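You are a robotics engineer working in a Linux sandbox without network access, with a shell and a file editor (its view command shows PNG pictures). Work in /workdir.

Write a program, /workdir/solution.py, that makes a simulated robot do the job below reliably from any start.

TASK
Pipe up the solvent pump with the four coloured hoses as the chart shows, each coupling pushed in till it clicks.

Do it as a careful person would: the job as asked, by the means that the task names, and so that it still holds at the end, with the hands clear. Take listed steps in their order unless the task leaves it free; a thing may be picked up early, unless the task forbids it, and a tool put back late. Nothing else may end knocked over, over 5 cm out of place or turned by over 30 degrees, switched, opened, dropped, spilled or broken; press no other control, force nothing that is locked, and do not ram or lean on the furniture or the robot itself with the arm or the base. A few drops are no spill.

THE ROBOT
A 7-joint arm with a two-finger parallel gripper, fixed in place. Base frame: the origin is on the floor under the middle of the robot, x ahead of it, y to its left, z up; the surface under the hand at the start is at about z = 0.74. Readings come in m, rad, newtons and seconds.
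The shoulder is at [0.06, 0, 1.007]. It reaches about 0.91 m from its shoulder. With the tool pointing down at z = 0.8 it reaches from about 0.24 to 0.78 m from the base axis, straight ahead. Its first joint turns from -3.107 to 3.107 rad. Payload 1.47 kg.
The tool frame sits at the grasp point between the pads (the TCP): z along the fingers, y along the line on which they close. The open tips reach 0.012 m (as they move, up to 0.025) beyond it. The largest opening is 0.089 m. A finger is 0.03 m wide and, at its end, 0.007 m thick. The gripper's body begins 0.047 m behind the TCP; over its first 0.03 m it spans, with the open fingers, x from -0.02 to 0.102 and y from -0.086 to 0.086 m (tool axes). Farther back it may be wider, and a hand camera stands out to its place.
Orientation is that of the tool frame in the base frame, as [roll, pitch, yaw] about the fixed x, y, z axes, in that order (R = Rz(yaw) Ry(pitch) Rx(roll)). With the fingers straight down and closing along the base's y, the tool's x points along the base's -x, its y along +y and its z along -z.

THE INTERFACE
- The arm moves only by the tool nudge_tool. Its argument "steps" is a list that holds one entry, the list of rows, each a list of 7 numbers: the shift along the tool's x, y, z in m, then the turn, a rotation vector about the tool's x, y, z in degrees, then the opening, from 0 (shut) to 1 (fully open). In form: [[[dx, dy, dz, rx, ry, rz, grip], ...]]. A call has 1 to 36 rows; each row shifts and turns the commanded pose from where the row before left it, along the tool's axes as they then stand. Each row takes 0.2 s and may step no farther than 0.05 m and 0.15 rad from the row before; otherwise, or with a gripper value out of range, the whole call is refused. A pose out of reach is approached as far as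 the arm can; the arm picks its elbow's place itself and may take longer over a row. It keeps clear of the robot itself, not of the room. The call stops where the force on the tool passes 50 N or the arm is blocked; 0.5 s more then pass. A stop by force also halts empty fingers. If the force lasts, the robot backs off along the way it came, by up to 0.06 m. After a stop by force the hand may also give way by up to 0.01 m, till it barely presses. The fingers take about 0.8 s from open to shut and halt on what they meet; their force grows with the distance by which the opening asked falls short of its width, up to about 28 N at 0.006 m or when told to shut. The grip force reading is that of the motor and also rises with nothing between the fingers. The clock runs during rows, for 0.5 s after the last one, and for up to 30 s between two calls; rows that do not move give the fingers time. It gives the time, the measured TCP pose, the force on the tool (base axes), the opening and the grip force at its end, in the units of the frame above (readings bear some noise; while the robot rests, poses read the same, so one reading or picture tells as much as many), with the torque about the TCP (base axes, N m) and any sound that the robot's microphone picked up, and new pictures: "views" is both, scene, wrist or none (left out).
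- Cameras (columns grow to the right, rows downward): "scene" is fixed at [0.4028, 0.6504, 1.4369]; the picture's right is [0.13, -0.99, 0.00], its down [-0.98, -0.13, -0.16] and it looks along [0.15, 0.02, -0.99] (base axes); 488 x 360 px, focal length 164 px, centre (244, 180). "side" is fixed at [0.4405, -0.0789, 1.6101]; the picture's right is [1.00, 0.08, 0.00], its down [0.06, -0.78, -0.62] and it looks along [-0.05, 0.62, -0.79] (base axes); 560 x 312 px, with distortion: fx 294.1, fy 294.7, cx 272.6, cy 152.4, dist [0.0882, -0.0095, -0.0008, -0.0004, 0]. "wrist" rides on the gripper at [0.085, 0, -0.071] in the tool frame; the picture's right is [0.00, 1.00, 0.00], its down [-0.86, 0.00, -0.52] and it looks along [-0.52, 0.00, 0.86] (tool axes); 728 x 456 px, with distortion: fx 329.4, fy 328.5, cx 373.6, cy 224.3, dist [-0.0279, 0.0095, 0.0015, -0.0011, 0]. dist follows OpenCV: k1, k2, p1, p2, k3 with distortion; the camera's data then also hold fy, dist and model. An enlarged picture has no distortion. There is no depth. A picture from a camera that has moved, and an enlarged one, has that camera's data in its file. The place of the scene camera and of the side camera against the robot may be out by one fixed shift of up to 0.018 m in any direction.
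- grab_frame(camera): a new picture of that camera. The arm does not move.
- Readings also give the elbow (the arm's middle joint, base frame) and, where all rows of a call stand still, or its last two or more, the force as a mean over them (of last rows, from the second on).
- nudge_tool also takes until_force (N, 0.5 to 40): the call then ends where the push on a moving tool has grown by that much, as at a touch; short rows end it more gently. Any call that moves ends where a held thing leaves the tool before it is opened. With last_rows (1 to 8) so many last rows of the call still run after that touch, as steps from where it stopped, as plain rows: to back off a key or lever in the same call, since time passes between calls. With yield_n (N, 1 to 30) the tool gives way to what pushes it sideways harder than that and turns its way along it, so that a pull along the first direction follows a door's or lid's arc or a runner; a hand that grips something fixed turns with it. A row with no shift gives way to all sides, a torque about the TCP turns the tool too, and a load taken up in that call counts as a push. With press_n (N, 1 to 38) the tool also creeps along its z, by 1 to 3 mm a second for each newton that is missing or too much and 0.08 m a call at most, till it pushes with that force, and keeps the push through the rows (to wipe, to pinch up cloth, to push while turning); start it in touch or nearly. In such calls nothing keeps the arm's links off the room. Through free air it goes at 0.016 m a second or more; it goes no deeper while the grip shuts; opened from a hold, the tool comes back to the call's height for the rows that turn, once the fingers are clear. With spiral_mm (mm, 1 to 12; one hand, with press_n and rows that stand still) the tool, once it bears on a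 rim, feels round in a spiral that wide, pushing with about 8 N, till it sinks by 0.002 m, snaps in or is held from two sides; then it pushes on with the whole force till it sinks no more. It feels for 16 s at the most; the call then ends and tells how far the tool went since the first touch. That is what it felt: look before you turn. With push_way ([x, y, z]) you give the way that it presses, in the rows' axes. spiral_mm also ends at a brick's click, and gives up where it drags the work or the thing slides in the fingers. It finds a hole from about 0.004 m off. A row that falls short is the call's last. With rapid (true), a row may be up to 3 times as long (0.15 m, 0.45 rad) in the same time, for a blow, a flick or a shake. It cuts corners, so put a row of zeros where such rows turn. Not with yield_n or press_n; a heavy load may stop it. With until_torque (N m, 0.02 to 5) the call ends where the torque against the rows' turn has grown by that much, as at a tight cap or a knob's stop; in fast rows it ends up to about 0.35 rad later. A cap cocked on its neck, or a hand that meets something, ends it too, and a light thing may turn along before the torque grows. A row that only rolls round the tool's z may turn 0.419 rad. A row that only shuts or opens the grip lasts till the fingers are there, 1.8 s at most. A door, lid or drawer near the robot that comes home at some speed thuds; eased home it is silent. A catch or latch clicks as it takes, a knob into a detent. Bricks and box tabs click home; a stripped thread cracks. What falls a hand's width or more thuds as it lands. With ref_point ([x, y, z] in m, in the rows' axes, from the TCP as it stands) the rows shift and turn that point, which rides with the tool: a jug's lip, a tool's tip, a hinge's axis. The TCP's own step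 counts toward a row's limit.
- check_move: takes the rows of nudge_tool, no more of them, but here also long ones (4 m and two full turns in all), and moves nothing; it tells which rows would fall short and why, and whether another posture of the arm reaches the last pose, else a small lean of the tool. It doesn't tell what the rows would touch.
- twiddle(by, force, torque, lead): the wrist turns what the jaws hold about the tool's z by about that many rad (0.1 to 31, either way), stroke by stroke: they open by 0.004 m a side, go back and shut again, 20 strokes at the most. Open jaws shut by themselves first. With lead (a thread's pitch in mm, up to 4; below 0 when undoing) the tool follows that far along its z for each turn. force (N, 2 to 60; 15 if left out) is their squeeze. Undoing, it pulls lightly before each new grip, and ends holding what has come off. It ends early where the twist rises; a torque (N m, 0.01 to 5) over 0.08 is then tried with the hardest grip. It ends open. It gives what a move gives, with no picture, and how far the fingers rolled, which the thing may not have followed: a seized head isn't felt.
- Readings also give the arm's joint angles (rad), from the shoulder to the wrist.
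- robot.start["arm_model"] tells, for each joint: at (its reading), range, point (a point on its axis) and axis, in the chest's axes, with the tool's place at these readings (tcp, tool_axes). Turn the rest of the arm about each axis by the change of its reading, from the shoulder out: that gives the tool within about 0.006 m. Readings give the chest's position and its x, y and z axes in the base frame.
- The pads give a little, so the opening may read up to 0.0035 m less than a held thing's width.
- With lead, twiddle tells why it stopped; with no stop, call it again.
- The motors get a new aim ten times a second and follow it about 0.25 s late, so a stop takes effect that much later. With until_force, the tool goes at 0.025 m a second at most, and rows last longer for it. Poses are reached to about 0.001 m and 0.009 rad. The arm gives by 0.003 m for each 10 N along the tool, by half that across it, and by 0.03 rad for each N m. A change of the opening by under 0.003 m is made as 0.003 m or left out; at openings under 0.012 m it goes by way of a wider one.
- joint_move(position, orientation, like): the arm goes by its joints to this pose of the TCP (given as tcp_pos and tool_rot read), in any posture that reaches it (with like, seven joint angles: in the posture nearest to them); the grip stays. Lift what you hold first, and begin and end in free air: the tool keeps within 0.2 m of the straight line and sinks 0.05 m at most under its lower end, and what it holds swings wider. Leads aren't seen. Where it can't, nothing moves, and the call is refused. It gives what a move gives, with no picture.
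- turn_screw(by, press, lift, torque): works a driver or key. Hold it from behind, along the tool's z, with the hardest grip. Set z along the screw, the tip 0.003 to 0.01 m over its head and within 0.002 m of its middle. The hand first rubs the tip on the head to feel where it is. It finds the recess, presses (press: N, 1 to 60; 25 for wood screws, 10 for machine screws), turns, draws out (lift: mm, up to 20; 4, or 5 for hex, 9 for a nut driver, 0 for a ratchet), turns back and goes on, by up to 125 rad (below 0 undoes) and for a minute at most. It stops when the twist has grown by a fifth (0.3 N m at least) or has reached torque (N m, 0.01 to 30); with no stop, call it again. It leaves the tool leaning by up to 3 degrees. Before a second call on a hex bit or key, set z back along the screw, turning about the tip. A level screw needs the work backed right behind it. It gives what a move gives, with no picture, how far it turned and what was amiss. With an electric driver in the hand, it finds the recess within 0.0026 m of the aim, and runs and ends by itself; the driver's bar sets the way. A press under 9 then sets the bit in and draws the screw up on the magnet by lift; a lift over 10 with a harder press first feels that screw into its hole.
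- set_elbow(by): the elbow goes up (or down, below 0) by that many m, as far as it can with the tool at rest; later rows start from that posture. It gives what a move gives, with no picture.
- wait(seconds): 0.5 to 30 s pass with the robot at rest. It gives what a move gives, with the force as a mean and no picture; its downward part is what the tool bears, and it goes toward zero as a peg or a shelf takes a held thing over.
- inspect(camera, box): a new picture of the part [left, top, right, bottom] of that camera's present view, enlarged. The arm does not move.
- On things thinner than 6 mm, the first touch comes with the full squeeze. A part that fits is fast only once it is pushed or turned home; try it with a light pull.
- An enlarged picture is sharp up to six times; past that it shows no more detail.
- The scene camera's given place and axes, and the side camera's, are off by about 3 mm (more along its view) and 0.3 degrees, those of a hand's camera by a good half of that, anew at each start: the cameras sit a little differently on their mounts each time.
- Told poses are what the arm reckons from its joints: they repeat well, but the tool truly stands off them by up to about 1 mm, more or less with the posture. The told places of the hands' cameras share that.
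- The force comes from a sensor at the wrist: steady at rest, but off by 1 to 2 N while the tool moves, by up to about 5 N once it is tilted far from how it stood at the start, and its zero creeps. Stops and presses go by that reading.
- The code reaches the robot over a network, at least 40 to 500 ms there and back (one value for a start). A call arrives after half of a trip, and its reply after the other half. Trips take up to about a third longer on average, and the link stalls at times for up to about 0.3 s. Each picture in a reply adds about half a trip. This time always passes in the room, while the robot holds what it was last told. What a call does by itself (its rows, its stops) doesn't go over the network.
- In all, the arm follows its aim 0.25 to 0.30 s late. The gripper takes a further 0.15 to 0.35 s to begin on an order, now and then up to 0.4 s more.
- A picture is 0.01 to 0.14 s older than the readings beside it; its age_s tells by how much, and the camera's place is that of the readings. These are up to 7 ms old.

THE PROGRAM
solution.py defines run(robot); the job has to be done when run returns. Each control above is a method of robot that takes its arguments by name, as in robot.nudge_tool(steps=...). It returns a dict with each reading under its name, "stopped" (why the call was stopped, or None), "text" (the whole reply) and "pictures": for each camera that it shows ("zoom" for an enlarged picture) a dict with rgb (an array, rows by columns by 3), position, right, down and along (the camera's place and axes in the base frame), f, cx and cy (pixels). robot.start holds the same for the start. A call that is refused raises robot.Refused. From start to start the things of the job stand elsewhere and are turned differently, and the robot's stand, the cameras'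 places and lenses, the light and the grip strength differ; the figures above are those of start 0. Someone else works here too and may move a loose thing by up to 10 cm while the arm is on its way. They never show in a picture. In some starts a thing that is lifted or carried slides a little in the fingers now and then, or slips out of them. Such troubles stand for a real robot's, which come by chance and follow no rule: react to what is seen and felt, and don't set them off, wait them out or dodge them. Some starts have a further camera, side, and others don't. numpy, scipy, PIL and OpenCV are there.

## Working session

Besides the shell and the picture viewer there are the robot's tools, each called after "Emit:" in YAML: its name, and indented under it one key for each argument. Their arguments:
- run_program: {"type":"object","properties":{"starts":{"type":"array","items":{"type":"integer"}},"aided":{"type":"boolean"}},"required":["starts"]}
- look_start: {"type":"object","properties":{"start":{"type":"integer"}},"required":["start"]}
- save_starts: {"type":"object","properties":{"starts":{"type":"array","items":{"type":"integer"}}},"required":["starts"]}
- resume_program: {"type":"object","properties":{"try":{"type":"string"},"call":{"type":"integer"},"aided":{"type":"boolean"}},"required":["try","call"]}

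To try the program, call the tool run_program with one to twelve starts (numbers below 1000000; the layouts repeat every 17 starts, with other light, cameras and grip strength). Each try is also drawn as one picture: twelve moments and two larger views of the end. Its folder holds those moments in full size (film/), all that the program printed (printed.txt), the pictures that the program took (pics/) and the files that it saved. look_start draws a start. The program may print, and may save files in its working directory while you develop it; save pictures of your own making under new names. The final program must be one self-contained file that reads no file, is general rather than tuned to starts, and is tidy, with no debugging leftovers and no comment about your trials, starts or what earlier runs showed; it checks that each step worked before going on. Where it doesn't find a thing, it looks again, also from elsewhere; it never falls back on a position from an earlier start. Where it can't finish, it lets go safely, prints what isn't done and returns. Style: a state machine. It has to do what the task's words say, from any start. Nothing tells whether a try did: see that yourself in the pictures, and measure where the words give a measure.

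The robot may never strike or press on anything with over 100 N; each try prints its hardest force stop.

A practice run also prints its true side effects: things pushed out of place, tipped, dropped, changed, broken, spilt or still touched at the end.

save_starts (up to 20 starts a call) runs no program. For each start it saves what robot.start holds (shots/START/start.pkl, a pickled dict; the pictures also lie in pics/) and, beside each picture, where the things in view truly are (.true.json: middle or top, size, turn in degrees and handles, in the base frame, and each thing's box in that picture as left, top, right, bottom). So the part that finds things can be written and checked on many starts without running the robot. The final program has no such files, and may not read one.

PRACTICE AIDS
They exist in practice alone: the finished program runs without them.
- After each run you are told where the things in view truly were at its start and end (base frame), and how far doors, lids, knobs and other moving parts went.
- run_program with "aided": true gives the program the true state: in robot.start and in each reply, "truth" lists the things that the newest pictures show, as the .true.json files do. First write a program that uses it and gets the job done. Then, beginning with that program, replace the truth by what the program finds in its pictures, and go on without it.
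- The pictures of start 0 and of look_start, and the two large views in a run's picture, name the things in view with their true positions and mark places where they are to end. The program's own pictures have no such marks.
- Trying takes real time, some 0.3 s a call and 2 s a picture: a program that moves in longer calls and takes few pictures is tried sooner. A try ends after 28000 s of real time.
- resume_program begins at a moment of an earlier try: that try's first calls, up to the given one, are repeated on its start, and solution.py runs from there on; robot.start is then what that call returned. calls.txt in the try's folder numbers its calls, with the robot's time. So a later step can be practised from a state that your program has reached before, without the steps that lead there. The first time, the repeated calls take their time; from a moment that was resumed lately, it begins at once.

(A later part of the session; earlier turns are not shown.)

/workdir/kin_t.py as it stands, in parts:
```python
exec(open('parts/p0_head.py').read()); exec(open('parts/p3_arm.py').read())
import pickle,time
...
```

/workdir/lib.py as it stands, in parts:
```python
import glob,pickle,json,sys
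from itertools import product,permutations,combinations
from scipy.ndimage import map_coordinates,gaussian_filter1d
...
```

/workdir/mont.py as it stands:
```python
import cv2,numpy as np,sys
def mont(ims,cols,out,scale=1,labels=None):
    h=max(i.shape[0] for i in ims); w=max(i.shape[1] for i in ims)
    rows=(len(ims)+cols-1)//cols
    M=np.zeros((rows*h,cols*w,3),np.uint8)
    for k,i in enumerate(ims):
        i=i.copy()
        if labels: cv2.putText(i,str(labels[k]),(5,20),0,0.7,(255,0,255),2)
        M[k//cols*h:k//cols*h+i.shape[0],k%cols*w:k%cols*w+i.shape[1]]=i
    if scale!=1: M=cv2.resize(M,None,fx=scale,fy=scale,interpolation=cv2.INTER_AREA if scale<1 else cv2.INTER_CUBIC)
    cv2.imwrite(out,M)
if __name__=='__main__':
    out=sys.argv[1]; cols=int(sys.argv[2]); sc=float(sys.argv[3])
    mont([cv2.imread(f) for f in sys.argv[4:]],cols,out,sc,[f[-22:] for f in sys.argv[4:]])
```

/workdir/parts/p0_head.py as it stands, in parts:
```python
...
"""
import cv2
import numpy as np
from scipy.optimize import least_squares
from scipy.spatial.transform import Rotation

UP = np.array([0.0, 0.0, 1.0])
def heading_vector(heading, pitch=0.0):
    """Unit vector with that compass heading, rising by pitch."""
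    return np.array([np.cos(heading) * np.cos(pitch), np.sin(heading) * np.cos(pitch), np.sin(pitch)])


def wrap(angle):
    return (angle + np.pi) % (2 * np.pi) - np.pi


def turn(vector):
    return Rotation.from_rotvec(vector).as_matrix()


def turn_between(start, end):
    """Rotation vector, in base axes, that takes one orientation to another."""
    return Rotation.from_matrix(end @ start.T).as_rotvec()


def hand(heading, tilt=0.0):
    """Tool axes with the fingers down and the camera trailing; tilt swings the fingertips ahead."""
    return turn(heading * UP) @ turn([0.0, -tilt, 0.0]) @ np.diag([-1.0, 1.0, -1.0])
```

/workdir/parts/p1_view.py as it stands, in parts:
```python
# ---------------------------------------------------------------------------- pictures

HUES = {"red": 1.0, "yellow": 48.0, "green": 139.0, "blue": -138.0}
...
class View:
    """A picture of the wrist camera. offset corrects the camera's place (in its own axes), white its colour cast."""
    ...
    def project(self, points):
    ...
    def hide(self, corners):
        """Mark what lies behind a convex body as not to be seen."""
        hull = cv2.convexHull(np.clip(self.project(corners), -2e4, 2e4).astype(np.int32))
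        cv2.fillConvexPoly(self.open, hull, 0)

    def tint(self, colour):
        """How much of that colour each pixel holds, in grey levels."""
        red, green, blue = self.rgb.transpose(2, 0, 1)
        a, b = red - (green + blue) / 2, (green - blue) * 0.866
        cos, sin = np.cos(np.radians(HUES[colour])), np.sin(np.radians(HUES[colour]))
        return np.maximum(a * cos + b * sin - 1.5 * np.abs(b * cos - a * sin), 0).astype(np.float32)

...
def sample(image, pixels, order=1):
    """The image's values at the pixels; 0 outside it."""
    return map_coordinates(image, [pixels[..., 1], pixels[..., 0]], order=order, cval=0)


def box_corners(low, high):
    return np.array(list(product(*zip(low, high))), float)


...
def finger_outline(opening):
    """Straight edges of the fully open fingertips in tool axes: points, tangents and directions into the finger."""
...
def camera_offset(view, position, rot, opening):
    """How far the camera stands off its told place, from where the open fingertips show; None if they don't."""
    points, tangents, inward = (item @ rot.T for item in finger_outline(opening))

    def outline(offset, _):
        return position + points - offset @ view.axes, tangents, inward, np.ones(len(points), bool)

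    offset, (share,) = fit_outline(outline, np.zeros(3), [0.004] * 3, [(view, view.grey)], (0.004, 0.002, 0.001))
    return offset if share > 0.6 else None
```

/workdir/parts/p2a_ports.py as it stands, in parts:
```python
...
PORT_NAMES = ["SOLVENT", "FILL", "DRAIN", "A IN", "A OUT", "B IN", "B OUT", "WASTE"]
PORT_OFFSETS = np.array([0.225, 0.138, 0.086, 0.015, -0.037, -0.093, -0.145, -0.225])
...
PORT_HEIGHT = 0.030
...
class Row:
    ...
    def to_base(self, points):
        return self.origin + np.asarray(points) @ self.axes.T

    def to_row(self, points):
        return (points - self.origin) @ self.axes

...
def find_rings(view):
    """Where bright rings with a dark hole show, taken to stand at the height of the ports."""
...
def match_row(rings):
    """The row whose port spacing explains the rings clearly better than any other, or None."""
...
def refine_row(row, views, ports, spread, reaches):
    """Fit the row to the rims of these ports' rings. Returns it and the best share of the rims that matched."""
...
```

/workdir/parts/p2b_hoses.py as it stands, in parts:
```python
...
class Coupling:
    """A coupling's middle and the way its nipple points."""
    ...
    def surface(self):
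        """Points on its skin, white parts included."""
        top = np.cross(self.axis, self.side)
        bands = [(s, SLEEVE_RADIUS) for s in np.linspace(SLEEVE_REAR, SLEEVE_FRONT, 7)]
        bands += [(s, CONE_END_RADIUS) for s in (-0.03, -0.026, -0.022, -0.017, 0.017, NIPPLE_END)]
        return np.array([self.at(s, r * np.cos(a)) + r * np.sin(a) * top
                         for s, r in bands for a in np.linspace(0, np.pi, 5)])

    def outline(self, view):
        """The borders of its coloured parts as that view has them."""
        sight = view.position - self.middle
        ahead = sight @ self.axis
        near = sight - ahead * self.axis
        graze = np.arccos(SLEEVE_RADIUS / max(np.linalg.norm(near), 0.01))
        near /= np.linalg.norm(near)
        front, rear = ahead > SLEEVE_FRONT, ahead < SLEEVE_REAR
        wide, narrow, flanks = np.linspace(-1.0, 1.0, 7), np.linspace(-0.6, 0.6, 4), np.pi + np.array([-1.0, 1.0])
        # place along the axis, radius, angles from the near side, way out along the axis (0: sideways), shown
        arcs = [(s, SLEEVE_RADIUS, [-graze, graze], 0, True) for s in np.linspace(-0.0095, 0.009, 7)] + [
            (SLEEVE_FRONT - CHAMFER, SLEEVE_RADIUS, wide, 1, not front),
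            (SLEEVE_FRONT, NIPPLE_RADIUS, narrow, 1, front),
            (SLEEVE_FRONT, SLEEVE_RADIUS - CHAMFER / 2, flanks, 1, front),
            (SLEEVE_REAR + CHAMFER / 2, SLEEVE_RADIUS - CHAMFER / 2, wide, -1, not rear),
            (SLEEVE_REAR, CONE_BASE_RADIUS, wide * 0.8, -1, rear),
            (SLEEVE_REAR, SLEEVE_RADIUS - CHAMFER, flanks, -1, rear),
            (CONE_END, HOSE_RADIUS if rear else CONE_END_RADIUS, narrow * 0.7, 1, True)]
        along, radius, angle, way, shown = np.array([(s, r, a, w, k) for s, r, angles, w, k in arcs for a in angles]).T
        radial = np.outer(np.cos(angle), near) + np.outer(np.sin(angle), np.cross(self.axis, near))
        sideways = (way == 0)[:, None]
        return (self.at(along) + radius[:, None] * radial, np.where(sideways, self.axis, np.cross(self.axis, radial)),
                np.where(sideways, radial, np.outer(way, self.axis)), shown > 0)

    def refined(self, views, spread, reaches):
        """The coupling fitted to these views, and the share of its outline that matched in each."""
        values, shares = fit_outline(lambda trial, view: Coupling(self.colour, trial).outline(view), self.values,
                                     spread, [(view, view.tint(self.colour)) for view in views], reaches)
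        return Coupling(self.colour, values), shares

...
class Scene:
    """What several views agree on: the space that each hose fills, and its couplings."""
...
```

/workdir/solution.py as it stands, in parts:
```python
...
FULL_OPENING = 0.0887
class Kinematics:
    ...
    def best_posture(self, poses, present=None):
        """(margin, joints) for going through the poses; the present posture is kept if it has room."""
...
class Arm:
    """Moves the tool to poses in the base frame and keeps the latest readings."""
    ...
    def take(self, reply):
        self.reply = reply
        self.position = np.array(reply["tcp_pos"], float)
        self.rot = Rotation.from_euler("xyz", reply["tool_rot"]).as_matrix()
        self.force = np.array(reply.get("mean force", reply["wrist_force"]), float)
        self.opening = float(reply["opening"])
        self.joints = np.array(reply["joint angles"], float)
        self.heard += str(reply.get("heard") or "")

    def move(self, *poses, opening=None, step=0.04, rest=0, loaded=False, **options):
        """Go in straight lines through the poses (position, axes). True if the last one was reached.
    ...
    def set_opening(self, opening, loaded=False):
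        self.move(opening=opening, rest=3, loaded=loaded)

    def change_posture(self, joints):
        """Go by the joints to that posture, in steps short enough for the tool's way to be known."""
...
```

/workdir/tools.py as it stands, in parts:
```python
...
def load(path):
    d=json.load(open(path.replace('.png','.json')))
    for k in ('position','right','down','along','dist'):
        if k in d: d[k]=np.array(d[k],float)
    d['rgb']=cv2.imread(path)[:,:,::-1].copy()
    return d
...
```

View /workdir/v/a.png

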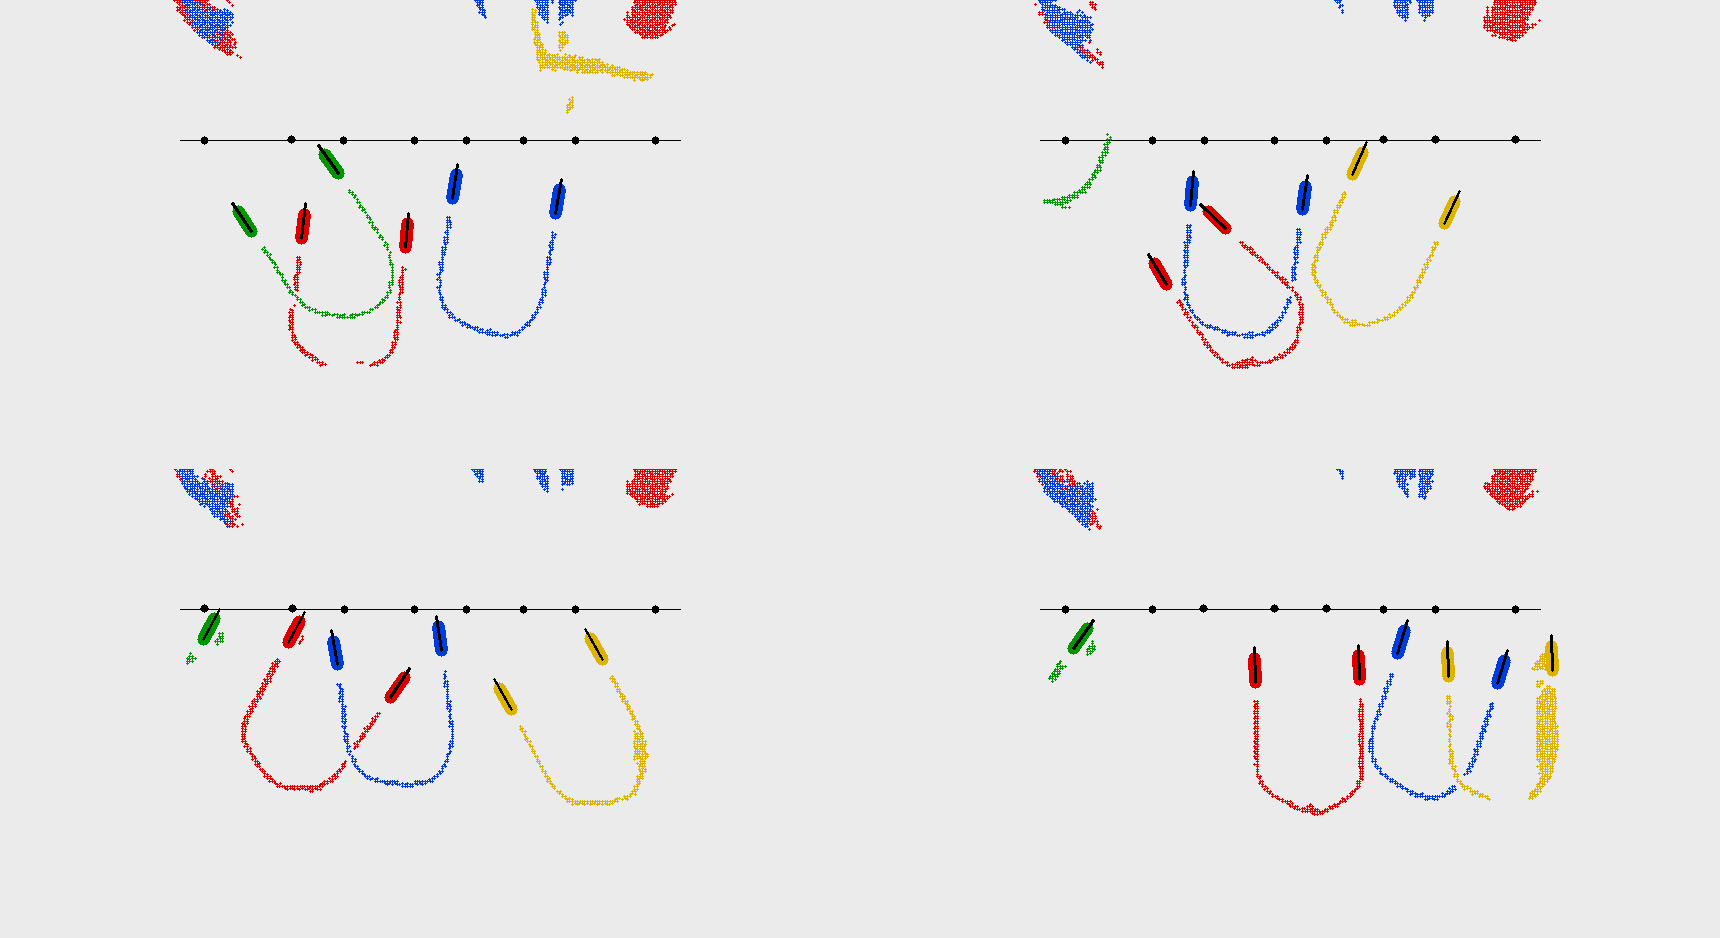

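```bash
cd /workdir && cat > t3.py <<'E'
from lib import *
ims=[]
for f in ['runs/004_start1/pics/007_wrist.png','runs/006_start1/pics/060_wrist.png']:
    p=load(f); v=View(p,[-.00105,-.00264,-.00207]); im=(255*(p['rgb'][:,:,::-1]/255.)**.5).astype(np.uint8)
    im=cv2.resize(im,None,fx=2,fy=2,interpolation=cv2.INTER_CUBIC)
    R=np.array([-0.8556*v.axes[1]-0.5176*v.axes[2],v.axes[0],-0.5176*v.axes[1]+0.8556*v.axes[2]]).T
    P=p['position']-R@[.085,0,-.07]
    for z in np.arange(-.04,.03,.01):
        for y in np.arange(0,.07,.01):
            q=v.project((P+R@[.015,y,z])[None])[0]*2+.5
            cv2.circle(im,tuple(q.astype(int)),2,(0,0,255),-1)
        q=v.project((P+R@[.015,0.07,z])[None])[0]*2
        cv2.putText(im,f'{z*1000:.0f}',tuple(q.astype(int)),0,.5,(255,0,0),1)
    ims.append(im[480:])
mont(ims,1,'v/a.png')
E
python3 t3.py
```

```text
(no output)
```

View /workdir/v/a.png

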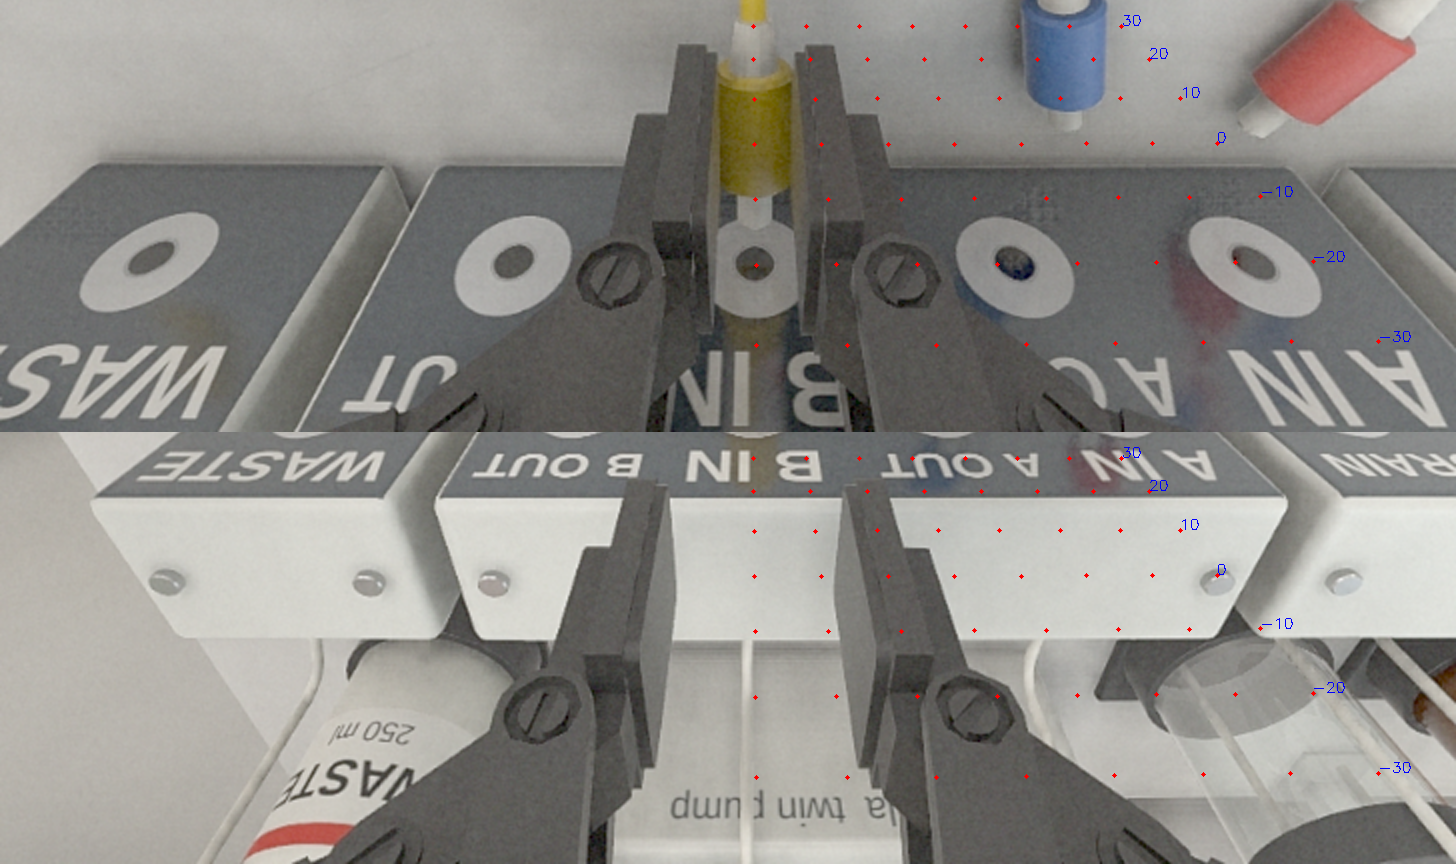

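```bash
cd /workdir && python3 - <<'E'
s=open('parts/p0_head.py').read()
s=s.replace('''import cv2
import numpy as np
''','''from collections import Counter
from itertools import combinations, permutations, product

import cv2
import numpy as np
from scipy.ndimage import gaussian_filter1d, map_coordinates
''').replace("from scipy.spatial.transform","from scipy.spatial import cKDTree\nfrom scipy.spatial.transform")
open('parts/p0_head.py','w').write(s)
E
cat >> parts/p2a_ports.py <<'E'

def table_white(view, row):
    """The camera's colour cast, from the bare table in front of the ports."""
    pixels = view.project(row.to_base(np.mgrid[-0.2:-0.03:0.005, -0.22:0.22:0.005, 0:1].reshape(3, -1).T))
    pixels = pixels[sample(view.open, pixels, 0) > 0]
    colours = np.array([sample(view.rgb[..., k], pixels) for k in range(3)]).T + 1.0
    return np.median(colours / colours.mean(axis=1, keepdims=True), axis=0) if len(pixels) else 1.0


def read_chart(view, row):
    """Which two ports each colour joins. The chart's eight lines end in the order of the ports."""
    across, heights = np.arange(0.34, -0.34, -0.001), np.arange(0.17, 0.42, 0.001)
    wall = np.array(list(product([0.2], heights, across)))[:, [0, 2, 1]]
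    pixels = view.project(row.to_base(wall)).reshape(len(heights), len(across), 2)
    masks = {colour: sample((view.mask(colour) * view.open).astype(np.float32), pixels) > 0.5 for colour in HUES}
    votes = Counter()
    for level in range(len(heights)):
        runs = []
        for colour, mask in masks.items():
            ends = np.flatnonzero(np.diff(np.r_[0, mask[level], 0])).reshape(-1, 2)
            runs += [(first, colour) for first, last in ends if 2 <= last - first <= 20]
        order = tuple(colour for _, colour in sorted(runs))
        if sorted(order) == sorted(2 * list(HUES)):
            votes[order] += 1
    order, count = (votes.most_common(1) or [(None, 0)])[0]
    if count < 6 or count < 0.7 * sum(votes.values()):
        return None
    return {colour: [port for port in range(8) if order[port] == colour] for colour in HUES}

E
cat > parts/p3b_room.py <<'E'
# ---------------------------------------------------------------------------- room for the hand

TIP = 0.025
FINGER_HALF_WIDTH = 0.015
# how far a finger stands out beyond its pad, by height above the fingertip
FINGER_HEIGHTS, FINGER_BULGE = [0.0, 0.016, 0.017, 0.045, 0.065], [0.008, 0.008, 0.013, 0.018, 0.036]
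# the valve blocks, and the bottles and pump behind them, in the row's axes
BLOCKS = ([0.0, -0.26, -0.1], [0.052, 0.26, 0.068])
BEHIND = ([0.055, -0.28, -0.1], [0.30, 0.28, 0.2])


def finger_corners(opening, side):
    """Corners of one finger and its linkage, in tool axes."""
    tip = 0.012 + (TIP - 0.012) * np.sqrt(max(0.0, 1 - (opening / FULL_OPENING) ** 2))
    return np.array([[x, side * (opening / 2 + y), tip - height] for height, bulge in zip(FINGER_HEIGHTS, FINGER_BULGE)
                     for x in (-FINGER_HALF_WIDTH, FINGER_HALF_WIDTH) for y in (0.0, bulge)])


def finger_room(position, rot, opening, obstacles):
    """The gap between the obstacles and all that the fingers sweep in coming down and closing."""
    x, y, z = ((obstacles - position) @ rot).T
    width = opening / 2 + np.interp(TIP - z, FINGER_HEIGHTS, FINGER_BULGE)
    return np.max([np.abs(x) - FINGER_HALF_WIDTH, np.abs(y) - width, z - TIP], axis=0).min(initial=0.02)


def apparatus_room(row, position, rot, opening, boxes=(BLOCKS, BEHIND)):
    """The gap between the hand and the apparatus."""
    body = np.vstack([box_corners([-0.02, -0.07, -0.047], [0.02, 0.07, -0.047]),
                      box_corners([0.102, -0.025, -0.047], [0.102, 0.025, -0.047])])
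    corners = np.vstack([finger_corners(opening, 1), finger_corners(opening, -1), body])
    points = row.to_row(position + corners @ rot.T)
    return min(np.maximum(low - points, points - high).max(axis=1).min() for low, high in boxes)

E
cat > parts/p4_job.py <<'E'
# ---------------------------------------------------------------------------- the job

HOLD = np.array([-0.007, 0.0, 0.0185])  # where a coupling's middle sits in tool axes
SEAT_DEPTH = NIPPLE_END - SLEEVE_FRONT
CARRY_HEIGHT, TRAVEL_HEIGHT = 0.08, 0.27
MOST_ROUNDS = 45


class Job:
    """The state machine. Each state is a method that returns the next state, or None at the end."""

    def __init__(self, robot):
        self.robot, self.arm = robot, Arm(robot)
        self.offset, self.white = np.zeros(3), 1.0
        self.row = self.chart = self.scene = None
        self.plugged = set()
        self.failures = Counter()
        self.rounds = 0
        self.target = self.port = self.width = self.held = self.pull = None

    def run(self):
        state = self.find_ports
        while state is not None:
            state = state()

    # ---- looking and getting about

    def look(self, box=None):
        if box is None:
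            reply = self.robot.grab_frame(camera="wrist")
        else:
            reply = self.robot.inspect(camera="wrist", box=box)
        view = View(next(iter(reply["pictures"].values())), self.offset, self.white)
        for side in (1, -1):
            corners = finger_corners(self.arm.opening, side) * [1.05, 1.0, 1.0] + [0, side * 0.0005, 0]
            for first in range(0, len(corners) - 4, 4):
                view.hide(self.arm.position + corners[first:first + 8] @ self.arm.rot.T)
        return view

    def pose(self, inward, left, height, heading=0.0, tilt=0.0):
        """A tool pose given in the row's axes."""
        return self.row.to_base([inward, left, height]), hand(self.row.heading + heading, tilt)

    def raised(self, position, rot):
        """The pose above that one, and back from the apparatus, where the hand may turn freely."""
        inward, left, _ = self.row.to_row(position)
        return self.row.to_base([min(inward, -0.13), left, TRAVEL_HEIGHT]), rot

    def travel(self, poses, opening=None):
        """Bring the empty hand to the first pose, in a posture that serves for all of them."""
        arm, chain = self.arm, self.arm.chain
        if chain.margin(arm.joints, [(arm.position, arm.rot)] + poses) < 0.1:
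            turning = self.raised(*poses[0])
            margin, joints = chain.best_posture([turning] + poses)
            if joints is not None and margin > chain.margin(arm.joints, [(arm.position, arm.rot)] + poses) + 0.02:
                arm.move(self.raised(arm.position, arm.rot))
                arm.change_posture(joints)
        return arm.move(poses[0], opening=opening, rest=1)

    # ---- getting to know the place

    def find_ports(self):
        arm = self.arm
        home = arm.position
        view = View(self.robot.start["pictures"]["wrist"])
        bearing = np.arctan2(home[1], home[0])
        for swing in (0.0, 0.45, -0.45, 0.9, -0.9, None):
            self.row = match_row(find_rings(view))
            if self.row is not None:
                return self.calibrate
            if swing is not None:
                arm.move((0.33 * heading_vector(bearing + swing) + max(home[2], 1.05) * UP,
                          hand(bearing + swing + 0.1)), rest=1)
                view = self.look()
        return self.finish

    def calibrate(self):
        """Correct the camera's place by the open fingers, then measure the row from near by."""
        arm, views, offsets = self.arm, [], []
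        for left in (0.12, -0.12):
            self.travel([self.pose(-0.16, left, 0.13)], opening=FULL_OPENING)
            views.append(self.look())
            offsets.append(camera_offset(View.unmasked(views[-1]), arm.position, arm.rot, arm.opening))
        offsets = [offset for offset in offsets if offset is not None]
        if offsets:
            self.offset = np.mean(offsets, axis=0)
        for view in views:
            view.position = view.position + self.offset @ view.axes
        self.white = table_white(views[0], self.row)
        row, share = refine_row(self.row, views, range(8), [0.01, 0.01, 0.005, 0.03], (0.006, 0.004, 0.002, 0.001))
        if offsets and share > 0.6:
            self.row = row
            return self.study_chart
        self.failures["calibration"] += 1
        self.offset, self.white = np.zeros(3), 1.0
        return self.calibrate if self.failures["calibration"] < 3 else self.finish

    def study_chart(self):
        for inward, left, height, tilt in [(-0.05, 0.0, 0.3, 1.1), (-0.05, 0.05, 0.27, 1.2), (0.0, -0.05, 0.33, 1.0)]:
            self.travel([self.pose(inward, left, height, 0.0, tilt)], opening=FULL_OPENING)
            self.chart = read_chart(self.look(), self.row)
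            if self.chart is not None:
                return self.survey
        return self.finish

    # ---- deciding

    def survey(self):
        self.rounds += 1
        side = np.sign(self.row.to_row(self.arm.position)[1]) or 1.0
        views = []
        for inward, left, height in [(-0.17, 0.2, 0.3), (-0.11, 0.0, 0.36), (-0.17, -0.2, 0.3)]:
            self.travel([self.pose(inward, side * left, height)], opening=FULL_OPENING)
            views.append(self.look())
        self.scene = Scene(self.row, views)
        return self.choose

    def port_of(self, coupling):
        """The port that this coupling sticks in, if any."""
        inward, left, height = self.row.to_row(coupling.middle)
        port = int(np.argmin(np.abs(PORT_OFFSETS - left)))
        if (inward > -0.027 and abs(PORT_OFFSETS[port] - left) < 0.006 and abs(height - PORT_HEIGHT) < 0.007
                and abs(wrap(coupling.heading - self.row.heading)) < 0.35):
            return port
        return None

    def loose(self, colour):
        return [c for c in self.scene.couplings if c.colour == colour and self.port_of(c) not in self.plugged]

    def obstacles(self, besides):
        return np.vstack(list(self.scene.hoses.values()) + [c.surface() for c in self.scene.couplings if c is not besides])

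    def grasp_pose(self, coupling):
        rot = hand(coupling.heading, np.clip(coupling.pitch, -0.2, 0.2) if abs(coupling.pitch) > 0.04 else 0.0)
        position = coupling.middle - rot @ HOLD
        lowest = (position + finger_corners(2 * SLEEVE_RADIUS, 1) @ rot.T)[:, 2].min()
        return position + max(0.0, self.row.table + 0.001 - lowest) * UP, rot

    def grasp_room(self, coupling, obstacles):
        """(room, opening): the widest opening that still comes down clear round this coupling."""
        position, rot = self.grasp_pose(coupling)
        obstacles = obstacles[np.linalg.norm(obstacles - position, axis=1) < 0.08]
        x, y, _ = ((obstacles - position) @ rot).T
        obstacles = obstacles[(x < FINGER_HALF_WIDTH + 0.004) | (np.abs(y) > 0.009)]
        for opening in (0.034, 0.028, 0.022):
            room = min(finger_room(position, rot, opening, obstacles), apparatus_room(self.row, position, rot, opening))
            if room > 0.003:
                break
        return room, opening

    def port_for(self, coupling):
        """The left coupling of a hose goes to its left port, so that the hose doesn't cross itself."""
        free = [port for port in self.chart[coupling.colour] if port not in self.plugged]
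        others = [c for c in self.loose(coupling.colour) if c is not coupling]
        hose = self.scene.hoses[coupling.colour]
        hose = hose[self.row.to_row(hose)[:, 0] < 0]
        if others:
            way = np.cross(UP, coupling.axis + others[0].axis + 0.5 * self.row.inward)
            return free[0] if (coupling.middle - others[0].middle) @ way > 0 else free[-1]
        return free[0] if not len(hose) or (coupling.middle - hose.mean(axis=0)) @ coupling.side > 0 else free[-1]

    def choose(self):
        open_hoses = [colour for colour, ports in self.chart.items() if not self.plugged.issuperset(ports)]
        if not open_hoses or self.rounds > MOST_ROUNDS:
            return self.finish
        options, blocked = [], []
        for colour in open_hoses:
            loose = self.loose(colour)
            started = bool(self.plugged.intersection(self.chart[colour]))
            for coupling in loose:
                room, width = self.grasp_room(coupling, self.obstacles(coupling))
                port = self.port_for(coupling)
                cost = 2 * self.failures[port] - 2 * started - min(room, 0.008) / 0.008
                outward = 1 if port == self.chart[colour][0] else -1
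                for other in loose:
                    if other is not coupling:
                        cost += np.clip(0.06 - outward * (PORT_OFFSETS[port] - self.row.to_row(other.middle)[1]), 0, 0.1) * 40
                (options if room > 0 else blocked).append((cost, coupling, port, width))
        cost, self.target, self.port, self.width = min(options + blocked, key=lambda item: item[0], default=[None] * 4)
        if any(item[1] is self.target for item in options):
            return self.grasp
        if options and cost > min(item[0] for item in options) - 2:
            cost, self.target, self.port, self.width = min(options, key=lambda item: item[0])
            return self.grasp
        return self.plan_pull if blocked else self.finish

    # ---- plugging one coupling in

    def carry_path(self, position, rot):
        """From the grasp up, round the way the hose bends, and down in front of the port."""
        inward, left, _ = self.row.to_row(position)
        heading = wrap(np.arctan2(-rot[1, 0], -rot[0, 0]) - self.row.heading)
        outward = 1 if self.port == self.chart[self.target.colour][0] else -1
        if heading * outward < -2.3:
            heading += outward * 2 * np.pi
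        start, end = np.array([min(inward, -0.06), left]), np.array([-0.06, PORT_OFFSETS[self.port]])
        path = [(position + 0.02 * UP, rot)]
        path += [self.pose(*(start + share * (end - start)), CARRY_HEIGHT, heading * (1 - share)) for share in (0, 0.5, 1)]
        return path + [self.pose(-0.045, end[1], PORT_HEIGHT + HOLD[2])]

    def grasp(self):
        arm, coupling = self.arm, self.target
        position, rot = self.grasp_pose(coupling)
        above = position + 0.09 * UP
        aside = above + 0.06 * coupling.side * -np.sign(coupling.side @ self.row.inward + 1e-6) + 0.03 * UP
        self.travel([(aside, rot), (above, rot), (position, rot)] + self.carry_path(position, rot), opening=self.width)
        views = [self.look_at(coupling.middle)]
        arm.move((above, rot), rest=1)
        views.append(self.look_at(coupling.middle))
        coupling, shares = coupling.refined(views, [0.004, 0.004, 0.003, 0.2, 0.1], (0.004, 0.002, 0.001))
        self.shares = shares
        self.seen = coupling
        if min(shares) < 0.5:
            self.failures[self.port] += 0.5
            return self.withdraw
        position, rot = self.grasp_pose(coupling)
        if not self.descend(position, rot):
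            self.failures[self.port] += 1
            return self.withdraw
        arm.set_opening(0.0)
        if not 0.011 < arm.opening < 0.0165:
            self.failures[self.port] += 1
            return self.let_go
        self.held = ((coupling.middle - arm.position) @ arm.rot * [1, 0, 1], np.arcsin(-coupling.axis @ arm.rot[:, 2]))
        return self.carry

    def look_at(self, point):
        """An enlarged picture round that point."""
        axes = self.arm.rot
        x, y, z = (point - self.arm.position) @ axes - self.mount
        column, line = np.array([y, -0.856 * x - 0.518 * z]) / (0.856 * z - 0.518 * x) * 329.4 + [373.6, 224.3]
        column, line = int(np.clip(column, 120, 607)), int(np.clip(line, 75, 380))
        return self.look([column - 120, line - 75, column + 120, line + 75])

    mount = np.array([0.085, 0, -0.07])

    def descend(self, position, rot):
        """Come down gently to the pose. False if the fingers meet something on the way."""
        arm = self.arm
        arm.move((position + 0.045 * UP, rot), rest=2)
        miss = (position - arm.position) * [1, 1, 0]
        arm.move((position + miss + 0.004 * UP, rot), step=0.004, until_force=5)
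        if not arm.reply["stopped"]:
            arm.move((position + miss, rot), step=0.002, until_force=5)
        return arm.position[2] < position[2] + 0.002

    def carry(self):
        arm = self.arm
        path = self.carry_path(arm.position, arm.rot)
        arrived = arm.move(*path, step=0.02, rest=2, until_force=10)
        if arm.opening < 0.009:
            return self.let_go
        if not arrived:
            self.failures[self.port] += 1
            return self.put_down
        return self.align

    def in_hand(self):
        arm = self.arm
        middle, pitch = self.held
        axis = arm.rot @ [-np.cos(pitch), 0, -np.sin(pitch)]
        return Coupling(self.target.colour, [*(arm.position + arm.rot @ middle), np.arctan2(axis[1], axis[0]), np.arcsin(axis[2])])

    def align(self):
        arm = self.arm
        view = self.look([213, 230, 533, 430])
        near = [port for port in range(8) if abs(port - self.port) <= 1]
        self.near_row, self.row_share = refine_row(self.row, [view], near, [0.001, 0.002, 0.001, 0.001], (0.002, 0.001))
        view.open[:] = 1
        self.before = self.in_hand()
        self.seen, self.shares = self.before.refined([view], [0.003, 0.0005, 0.002, 0.01, 0.1], (0.003, 0.0015, 0.0008))
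        return self.push

    def push(self):
        arm, inward = self.arm, self.row.inward
        middle, pitch = self.held
        rot = hand(self.row.heading, np.clip(-pitch, -0.07, 0.25))
        nipple = middle + NIPPLE_END * np.array([-np.cos(pitch), 0, -np.sin(pitch)])
        mouth = self.near_row.port(self.port) - rot @ nipple
        arm.move((mouth - 0.003 * inward, rot), step=0.005, rest=3)
        zero = arm.force
        arm.heard = ""
        arm.move((arm.aim + (mouth - arm.position) + 0.0005 * UP, arm.aim_rot), step=0.001, rest=3, loaded=True)
        self.trace = []
        for _ in range(30):
            depth, force = (arm.position - mouth) @ inward, arm.force - zero
            thrust = -force @ inward
            aside = force + thrust * inward
            self.trace.append((depth, thrust, *((arm.position - mouth) @ self.row.axes)[1:], *(aside @ self.row.axes)[1:]))
            if "snap" in arm.heard or thrust > 24 or (thrust > 9 and depth < 0.002):
                break
            step = (0.0015 * inward + 0.0004 * UP) * (np.linalg.norm(aside) < 4) + np.clip(0.0002 * aside, -0.001, 0.001)
            arm.move((arm.aim + step, turn(0.7 * turn_between(arm.rot, rot)) @ arm.aim_rot), rest=3, loaded=True)
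        home = arm.position
        arm.move((home - 0.003 * inward, arm.rot), step=0.003, rest=3, loaded=True)
        self.pulled = ((arm.force - zero) @ inward, (arm.position - home) @ inward)
        if "snap" in arm.heard and (home - arm.position) @ inward < 0.0015:
            self.plugged.add(self.port)
            arm.move((home, arm.aim_rot), rest=1, loaded=True)
            return self.let_go
        self.failures[self.port] += 1
        arm.move((mouth - 0.02 * inward, rot), step=0.003)
        return self.put_down

    def put_down(self):
        arm = self.arm
        inward, left, _ = self.row.to_row(arm.position)
        position, rot = self.pose(min(inward, -0.075), left, 0.03)
        arm.move((position * [1, 1, 0] + arm.position[2] * UP, arm.rot))
        arm.move((position, arm.rot), step=0.004, until_force=4)
        return self.let_go

    def let_go(self):
        self.arm.set_opening(0.028, loaded=True)
        return self.withdraw

    def withdraw(self):
        arm = self.arm
        arm.move((arm.aim + 0.06 * UP, arm.aim_rot), self.raised(arm.aim, arm.aim_rot), step=0.03)
        return self.survey

    # ---- freeing a coupling by its hose

    def plan_pull(self):
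        return self.finish

    def finish(self):
        missing = [PORT_NAMES[port] for port in range(8) if port not in self.plugged]
        print("Not connected: " + ", ".join(missing) if missing else "All four hoses are connected.")


def run(robot):
    Job(robot).run()
E
python3 - <<'E'
s=open('/workdir/parts/p4_job.py').read()
s=s.replace("camera_offset(View.unmasked(views[-1]), arm.position, arm.rot, arm.opening)","camera_offset(views[-1], arm.position, arm.rot, arm.opening)")
open('/workdir/parts/p4_job.py','w').write(s)
s=open('/workdir/parts/p1_view.py').read()
s=s.replace('''    points, tangents, inward = (item @ rot.T for item in finger_outline(opening))
''','''    points, tangents, inward = (item @ rot.T for item in finger_outline(opening))
    view = view.unhidden()
''').replace('''    def tint(self, colour):''','''    def unhidden(self):
        view = copy(self)
        view.open = np.ones_like(self.open)
        return view

    def tint(self, colour):''')
open('/workdir/parts/p1_view.py','w').write(s)
s=open('/workdir/parts/p0_head.py').read()
s=s.replace("from itertools","from copy import copy\nfrom itertools")
open('/workdir/parts/p0_head.py','w').write(s)
E
cat > dev.py <<'E'


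# ======================= development shim (not part of the final program)
import pickle, time as _time
np.set_printoptions(suppress=True, linewidth=220, precision=4)
_TRUTH = {}
class _Spy:
    def __init__(self, robot):
        self._r = robot; self.start = robot.start; self.Refused = robot.Refused; self.n = 0
    def __getattr__(self, name):
        f = getattr(self._r, name)
        def g(**k):
            r = f(**k); self.n += 1
            if r.get('truth') and r.get('pictures'): _TRUTH['t'] = r['truth']
            if r.get('stopped'): print('      call', self.n, name, 'stopped:', r['stopped'], r.get('wrist_force'))
            if r.get('heard') and r['heard'] != 'snap': print('      call', self.n, 'heard', r['heard'])
            return r
        return g
def _cmp(c):
    T = [t for t in _TRUTH.get('t', []) if t['name'] == c.colour + ' coupling']
    if not T: return ''
    t = min(T, key=lambda t: np.linalg.norm(c.middle - t['centre']))
    return f"err {((c.middle-t['centre'])*1000).round(1)} h {np.degrees(wrap(c.heading-np.radians(t['yaw']+90))):.1f} p {np.degrees(c.pitch):.1f} tilt {t['tilt']}"
def _desc(j, c):
    return f"{c.colour}{(j.row.to_row(c.middle)*1000).round().astype(int).tolist()}h{np.degrees(wrap(c.heading-j.row.heading)):.0f}p{np.degrees(c.pitch):.0f}"
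def _draw(sc, res=0.0015):
    W, H = int(.86/res), int(.47/res); im = np.full((H, W, 3), 235, np.uint8)
    px = lambda P: (lambda L: np.c_[(0.43-L[:, 1])/res, (0.14-L[:, 0])/res].astype(int))(sc.row.to_row(np.reshape(P, (-1, 3))))
    col = {'red': (0, 0, 220), 'green': (0, 150, 0), 'blue': (220, 60, 0), 'yellow': (0, 180, 220)}
    cv2.line(im, (int(.17/res), int(.14/res)), (int(.69/res), int(.14/res)), (0, 0, 0), 1)
    for k in range(8): cv2.circle(im, tuple(px(sc.row.port(k))[0].tolist()), 3, (0, 0, 0), -1)
    for c, P in sc.hoses.items():
        for q in px(P): cv2.circle(im, tuple(q.tolist()), 1, col[c], -1)
    for c in sc.couplings:
        a, b, d = [tuple(q.tolist()) for q in px(c.at(np.array([-.008, .008, .0225])))]
        cv2.line(im, a, b, col[c.colour], int(.013/res)); cv2.line(im, a, d, (0, 0, 0), 1)
    return im
def run(robot):
    spy = _Spy(robot); j = Job(spy); state = j.find_ports; t0 = _time.time()
    if 'DEV_BEGIN' in globals(): state = DEV_BEGIN(j)
    while state is not None:
        name = state.__name__; n0 = spy.n
        state = state(); a = j.arm
        s = f"[{n0}-{spy.n} t{a.reply['time']:.0f} r{_time.time()-t0:.0f}] {name}: "
        try:
            if name in ('find_ports', 'calibrate'): s += f"{j.row.values} off {(j.offset*1000).round(1)}"
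            if name == 'study_chart': s += str(j.chart)
            if name == 'survey':
                s += f"#{j.rounds} " + ' '.join(_desc(j, c) for c in j.scene.couplings if j.port_of(c) not in j.plugged) + f" | seated {[(j.port_of(c), round(j.row.to_row(c.middle)[0]*1000,1)) for c in j.scene.couplings if j.port_of(c) in j.plugged]}"
                cv2.imwrite(f'scene{j.rounds:02d}.png', _draw(j.scene))
                pickle.dump((j.row.values, j.offset, j.white, j.plugged, spy.n), open(f'scene{j.rounds:02d}.pkl', 'wb'))
            if name == 'choose' and j.target is not None: s += f"{_desc(j, j.target)} -> {j.port} w{j.width} next {state.__name__}"
            if name == 'grasp': s += f"{_cmp(j.seen)} shares {np.round(j.shares, 2)} open {a.opening} z {(a.position[2]-j.row.table)*1000:.1f} held {j.held and ((j.held[0]*1000).round(1), round(j.held[1], 3))} j {a.joints.round(1)}"
            if name == 'carry': s += f"open {a.opening} F {a.force}"
            if name == 'align': s += f"row d {((j.near_row.port(j.port)-j.row.port(j.port))@j.row.axes*1000).round(1)} {j.row_share:.2f} prior {_cmp(j.before)} | seen {_cmp(j.seen)} {np.round(j.shares, 2)} d {((j.seen.middle-j.before.middle)@j.row.axes*1000).round(1)}"
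            if name == 'push':
                T = np.array(j.trace); s += f"{a.heard!r} pulled {np.round(j.pulled, 4)} " + ' '.join(f"{t[0]*1000:.1f}/{t[1]:.0f}({t[4]:.0f},{t[5]:.0f})" for t in T) + f" off {(T[-1,2:4]*1000).round(1)}"
            s += getattr(j, 'note', ''); j.note = ''
        except Exception as e: s += ' DEV ' + repr(e)
        if name not in ('let_go', 'withdraw'): print(s)
E
cat > build.sh <<'E'
#!/bin/bash
cd /workdir
python3 - "$@" <<'P'
import glob,sys
t='\n\n\n'.join(open(f).read().strip('\n') for f in sorted(glob.glob('parts/p*.py')))+'\n'
if 'final' not in sys.argv: t+=open('dev.py').read()
for a in sys.argv[1:]:
    if a.endswith('.py'): t+=open(a).read()
open('solution.py','w').write(t)
compile(t,'solution.py','exec')
print(t.count('\n'),'lines')
P
E
chmod +x build.sh && ./build.sh
```

```text
1020 lines
```

Emit:
run_program:
  starts: [5]
  aided: true

```text
start 5: the program ran to its end; ended at 322 s after 177 calls; force stops 0; side effects: none; picture: runs/010_start5/film.png
truly, at the start (base frame, m): green hose middle [0.382, 0.312, 0.743]; green coupling middle [0.474, 0.363, 0.747], turned -91.0 degrees; green coupling middle [0.472, 0.259, 0.747], turned -91.0 degrees; red hose middle [0.403, 0.162, 0.743]; red coupling middle [0.496, 0.21, 0.747], turned -93.0 degrees; red coupling middle [0.491, 0.106, 0.747], turned -93.0 degrees; blue hose middle [0.471, 0.037, 0.743]; blue coupling middle [0.564, 0.086, 0.747], turned -92.0 degrees; blue coupling middle [0.56, -0.018, 0.747], turned -92.0 degrees; yellow hose middle [0.452, -0.087, 0.743]; yellow coupling middle [0.556, -0.074, 0.747], turned -113.0 degrees; yellow coupling middle [0.516, -0.17, 0.747], turned -113.0 degrees; spares carton middle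 [0.825, -0.31, 0.975], turned -93.0 degrees
truly, at the end (base frame, m): green hose middle [0.457, 0.144, 0.757]; green coupling middle [0.487, 0.237, 0.749], turned -53.0 degrees; green coupling middle [0.554, 0.179, 0.751], turned -38.0 degrees; red hose middle [0.409, 0.174, 0.743]; red coupling middle [0.496, 0.21, 0.747], turned -93.0 degrees; red coupling middle [0.496, 0.175, 0.747], turned -61.0 degrees; blue hose middle [0.511, 0.209, 0.761]; blue coupling middle [0.588, 0.314, 0.77], turned -88.0 degrees; blue coupling middle [0.588, 0.105, 0.77], turned -91.0 degrees; yellow hose middle [0.498, 0.058, 0.766]; yellow coupling middle [0.583, 0.135, 0.751], turned -78.0 degrees; yellow coupling middle [0.588, -0.003, 0.77], turned -90.0 degrees; spares carton middle [0.825, -0.31, 0.975], turned -93.0 degrees
pped: stopped in row 4: the force on the tool changed by as much as was asked; the commanded pose now lies on the row's line, as far along as the tool got [-0.3, 0.0, 1.0]
[101-103 t204 r311] put_down: 
[105-111 t214 r335] survey: #4 red[-104, 119, 8]h-4p0 red[-102, 89, 9]h-81p12 yellow[-61, 69, 11]h-3p-14 yellow[-104, -87, 8]h-35p-0 green[-110, 137, 9]h17p-4 green[-78, 86, 10]h38p-13 blue[-68, 5, 8]h-50p-2 | seated [(0, np.float64(-12.0))]
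[111-111 t214 r335] choose: yellow[-104, -87, 8]h-35p-0 -> 5 w0.034 next grasp
[111-119 t230 r351] grasp: err [-0.2 -0.2  1.4] h 0.5 p 0.5 tilt 90 shares [0.76 0.76] open 0.0152 z 28.7 held (array([-7.1,  0. , 18.8]), np.float64(0.012)) j [-1.3  1.1  1.4  2.3 -1.3  1.2 -1.7]
[119-120 t237 r366] carry: open 0.0152 F [ 0.05  0.19 -0.85]
[120-121 t237 r367] align: row d [-0.3 -0.2  0. ] 0.96 prior err [-0.1  0.3  1.9] h 0.1 p 0.4 tilt 90 | seen err [-4.1  0.3  4.3] h 0.1 p -2.0 tilt 90 [0.62] d [-4.  -0.1  2.3]
[121-136 t259 r402] push: 'snap' pulled [ 6.7129 -0.0002] -0.6/0(-0,0) 1.0/2(0,2) 1.5/3(-0,2) 2.6/3(-0,0) 3.3/6(-0,1) 4.6/5(-0,-1) 5.3/8(-1,1) 5.7/9(-0,-0) 6.2/12(-1,0) 6.7/13(-1,-0) 7.0/16(-0,0) 11.1/9(0,-2) off [-0.   2.2]
[138-144 t269 r417] survey: #5 red[-104, 119, 8]h-4p0 yellow[-63, 65, 9]h28p-5 green[-77, 87, 10]h39p-7 green[-110, 138, 9]h17p-4 blue[-68, 5, 8]h-50p-2 | seated [(5, np.float64(-11.4)), (0, np.float64(-11.9))]
[144-144 t269 r417] choose: blue[-68, 5, 8]h-50p-2 -> 3 w0.034 next grasp
[144-152 t283 r429] grasp: err [0.8 0.4 0.8] h 0.4 p 1.8 tilt 90 shares [0.71 0.74] open 0.0149 z 27.2 held (array([-6.3,  0. , 18.9]), np.float64(0.032)) j [-0.9  0.8  1.2  2.1 -1.   0.9 -1.4]
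[152-153 t289 r445] carry: open 0.0149 F [ 0.15  0.3  -0.76]
[153-154 t289 r447] align: row d [-0.1 -0.3  0.2] 0.96 prior err [0.1 0.3 0.4] h 0.2 p 1.8 tilt 90 | seen err [-4.9 -0.1  4. ] h 0.3 p -1.8 tilt 90 [0.71] d [-5.  -0.4  3.6]
[154-169 t311 r493] push: 'snap' pulled [ 2.4129 -0.    ] 0.5/0(0,-0) 1.7/1(-0,2) 2.3/3(-0,1) 3.7/4(-0,0) 4.2/6(-0,0) 5.7/5(1,-2) 6.3/7(-0,0) 6.8/9(-1,1) 7.2/11(-1,0) 7.4/12(-1,0) 7.8/15(-1,-0) 11.7/9(0,-3) off [0.2 1.4]
[171-177 t322 r511] survey: #6 red[-100, 87, 5]h-100p2 yellow[-17, 45, 11]h15p-18 green[-46, 89, 11]h49p-15 | seated [(5, np.float64(-11.4)), (3, np.float64(-11.7)), (0, np.float64(-12.0))]
[177-177 t322 r511] choose: yellow[-17, 45, 11]h15p-18 -> 2 w0.022 next plan_pull
[177-177 t322 r511] plan_pull: 
Not connected: FILL, DRAIN, A OUT, B OUT, WASTE
[177-177 t322 r511] finish:
```

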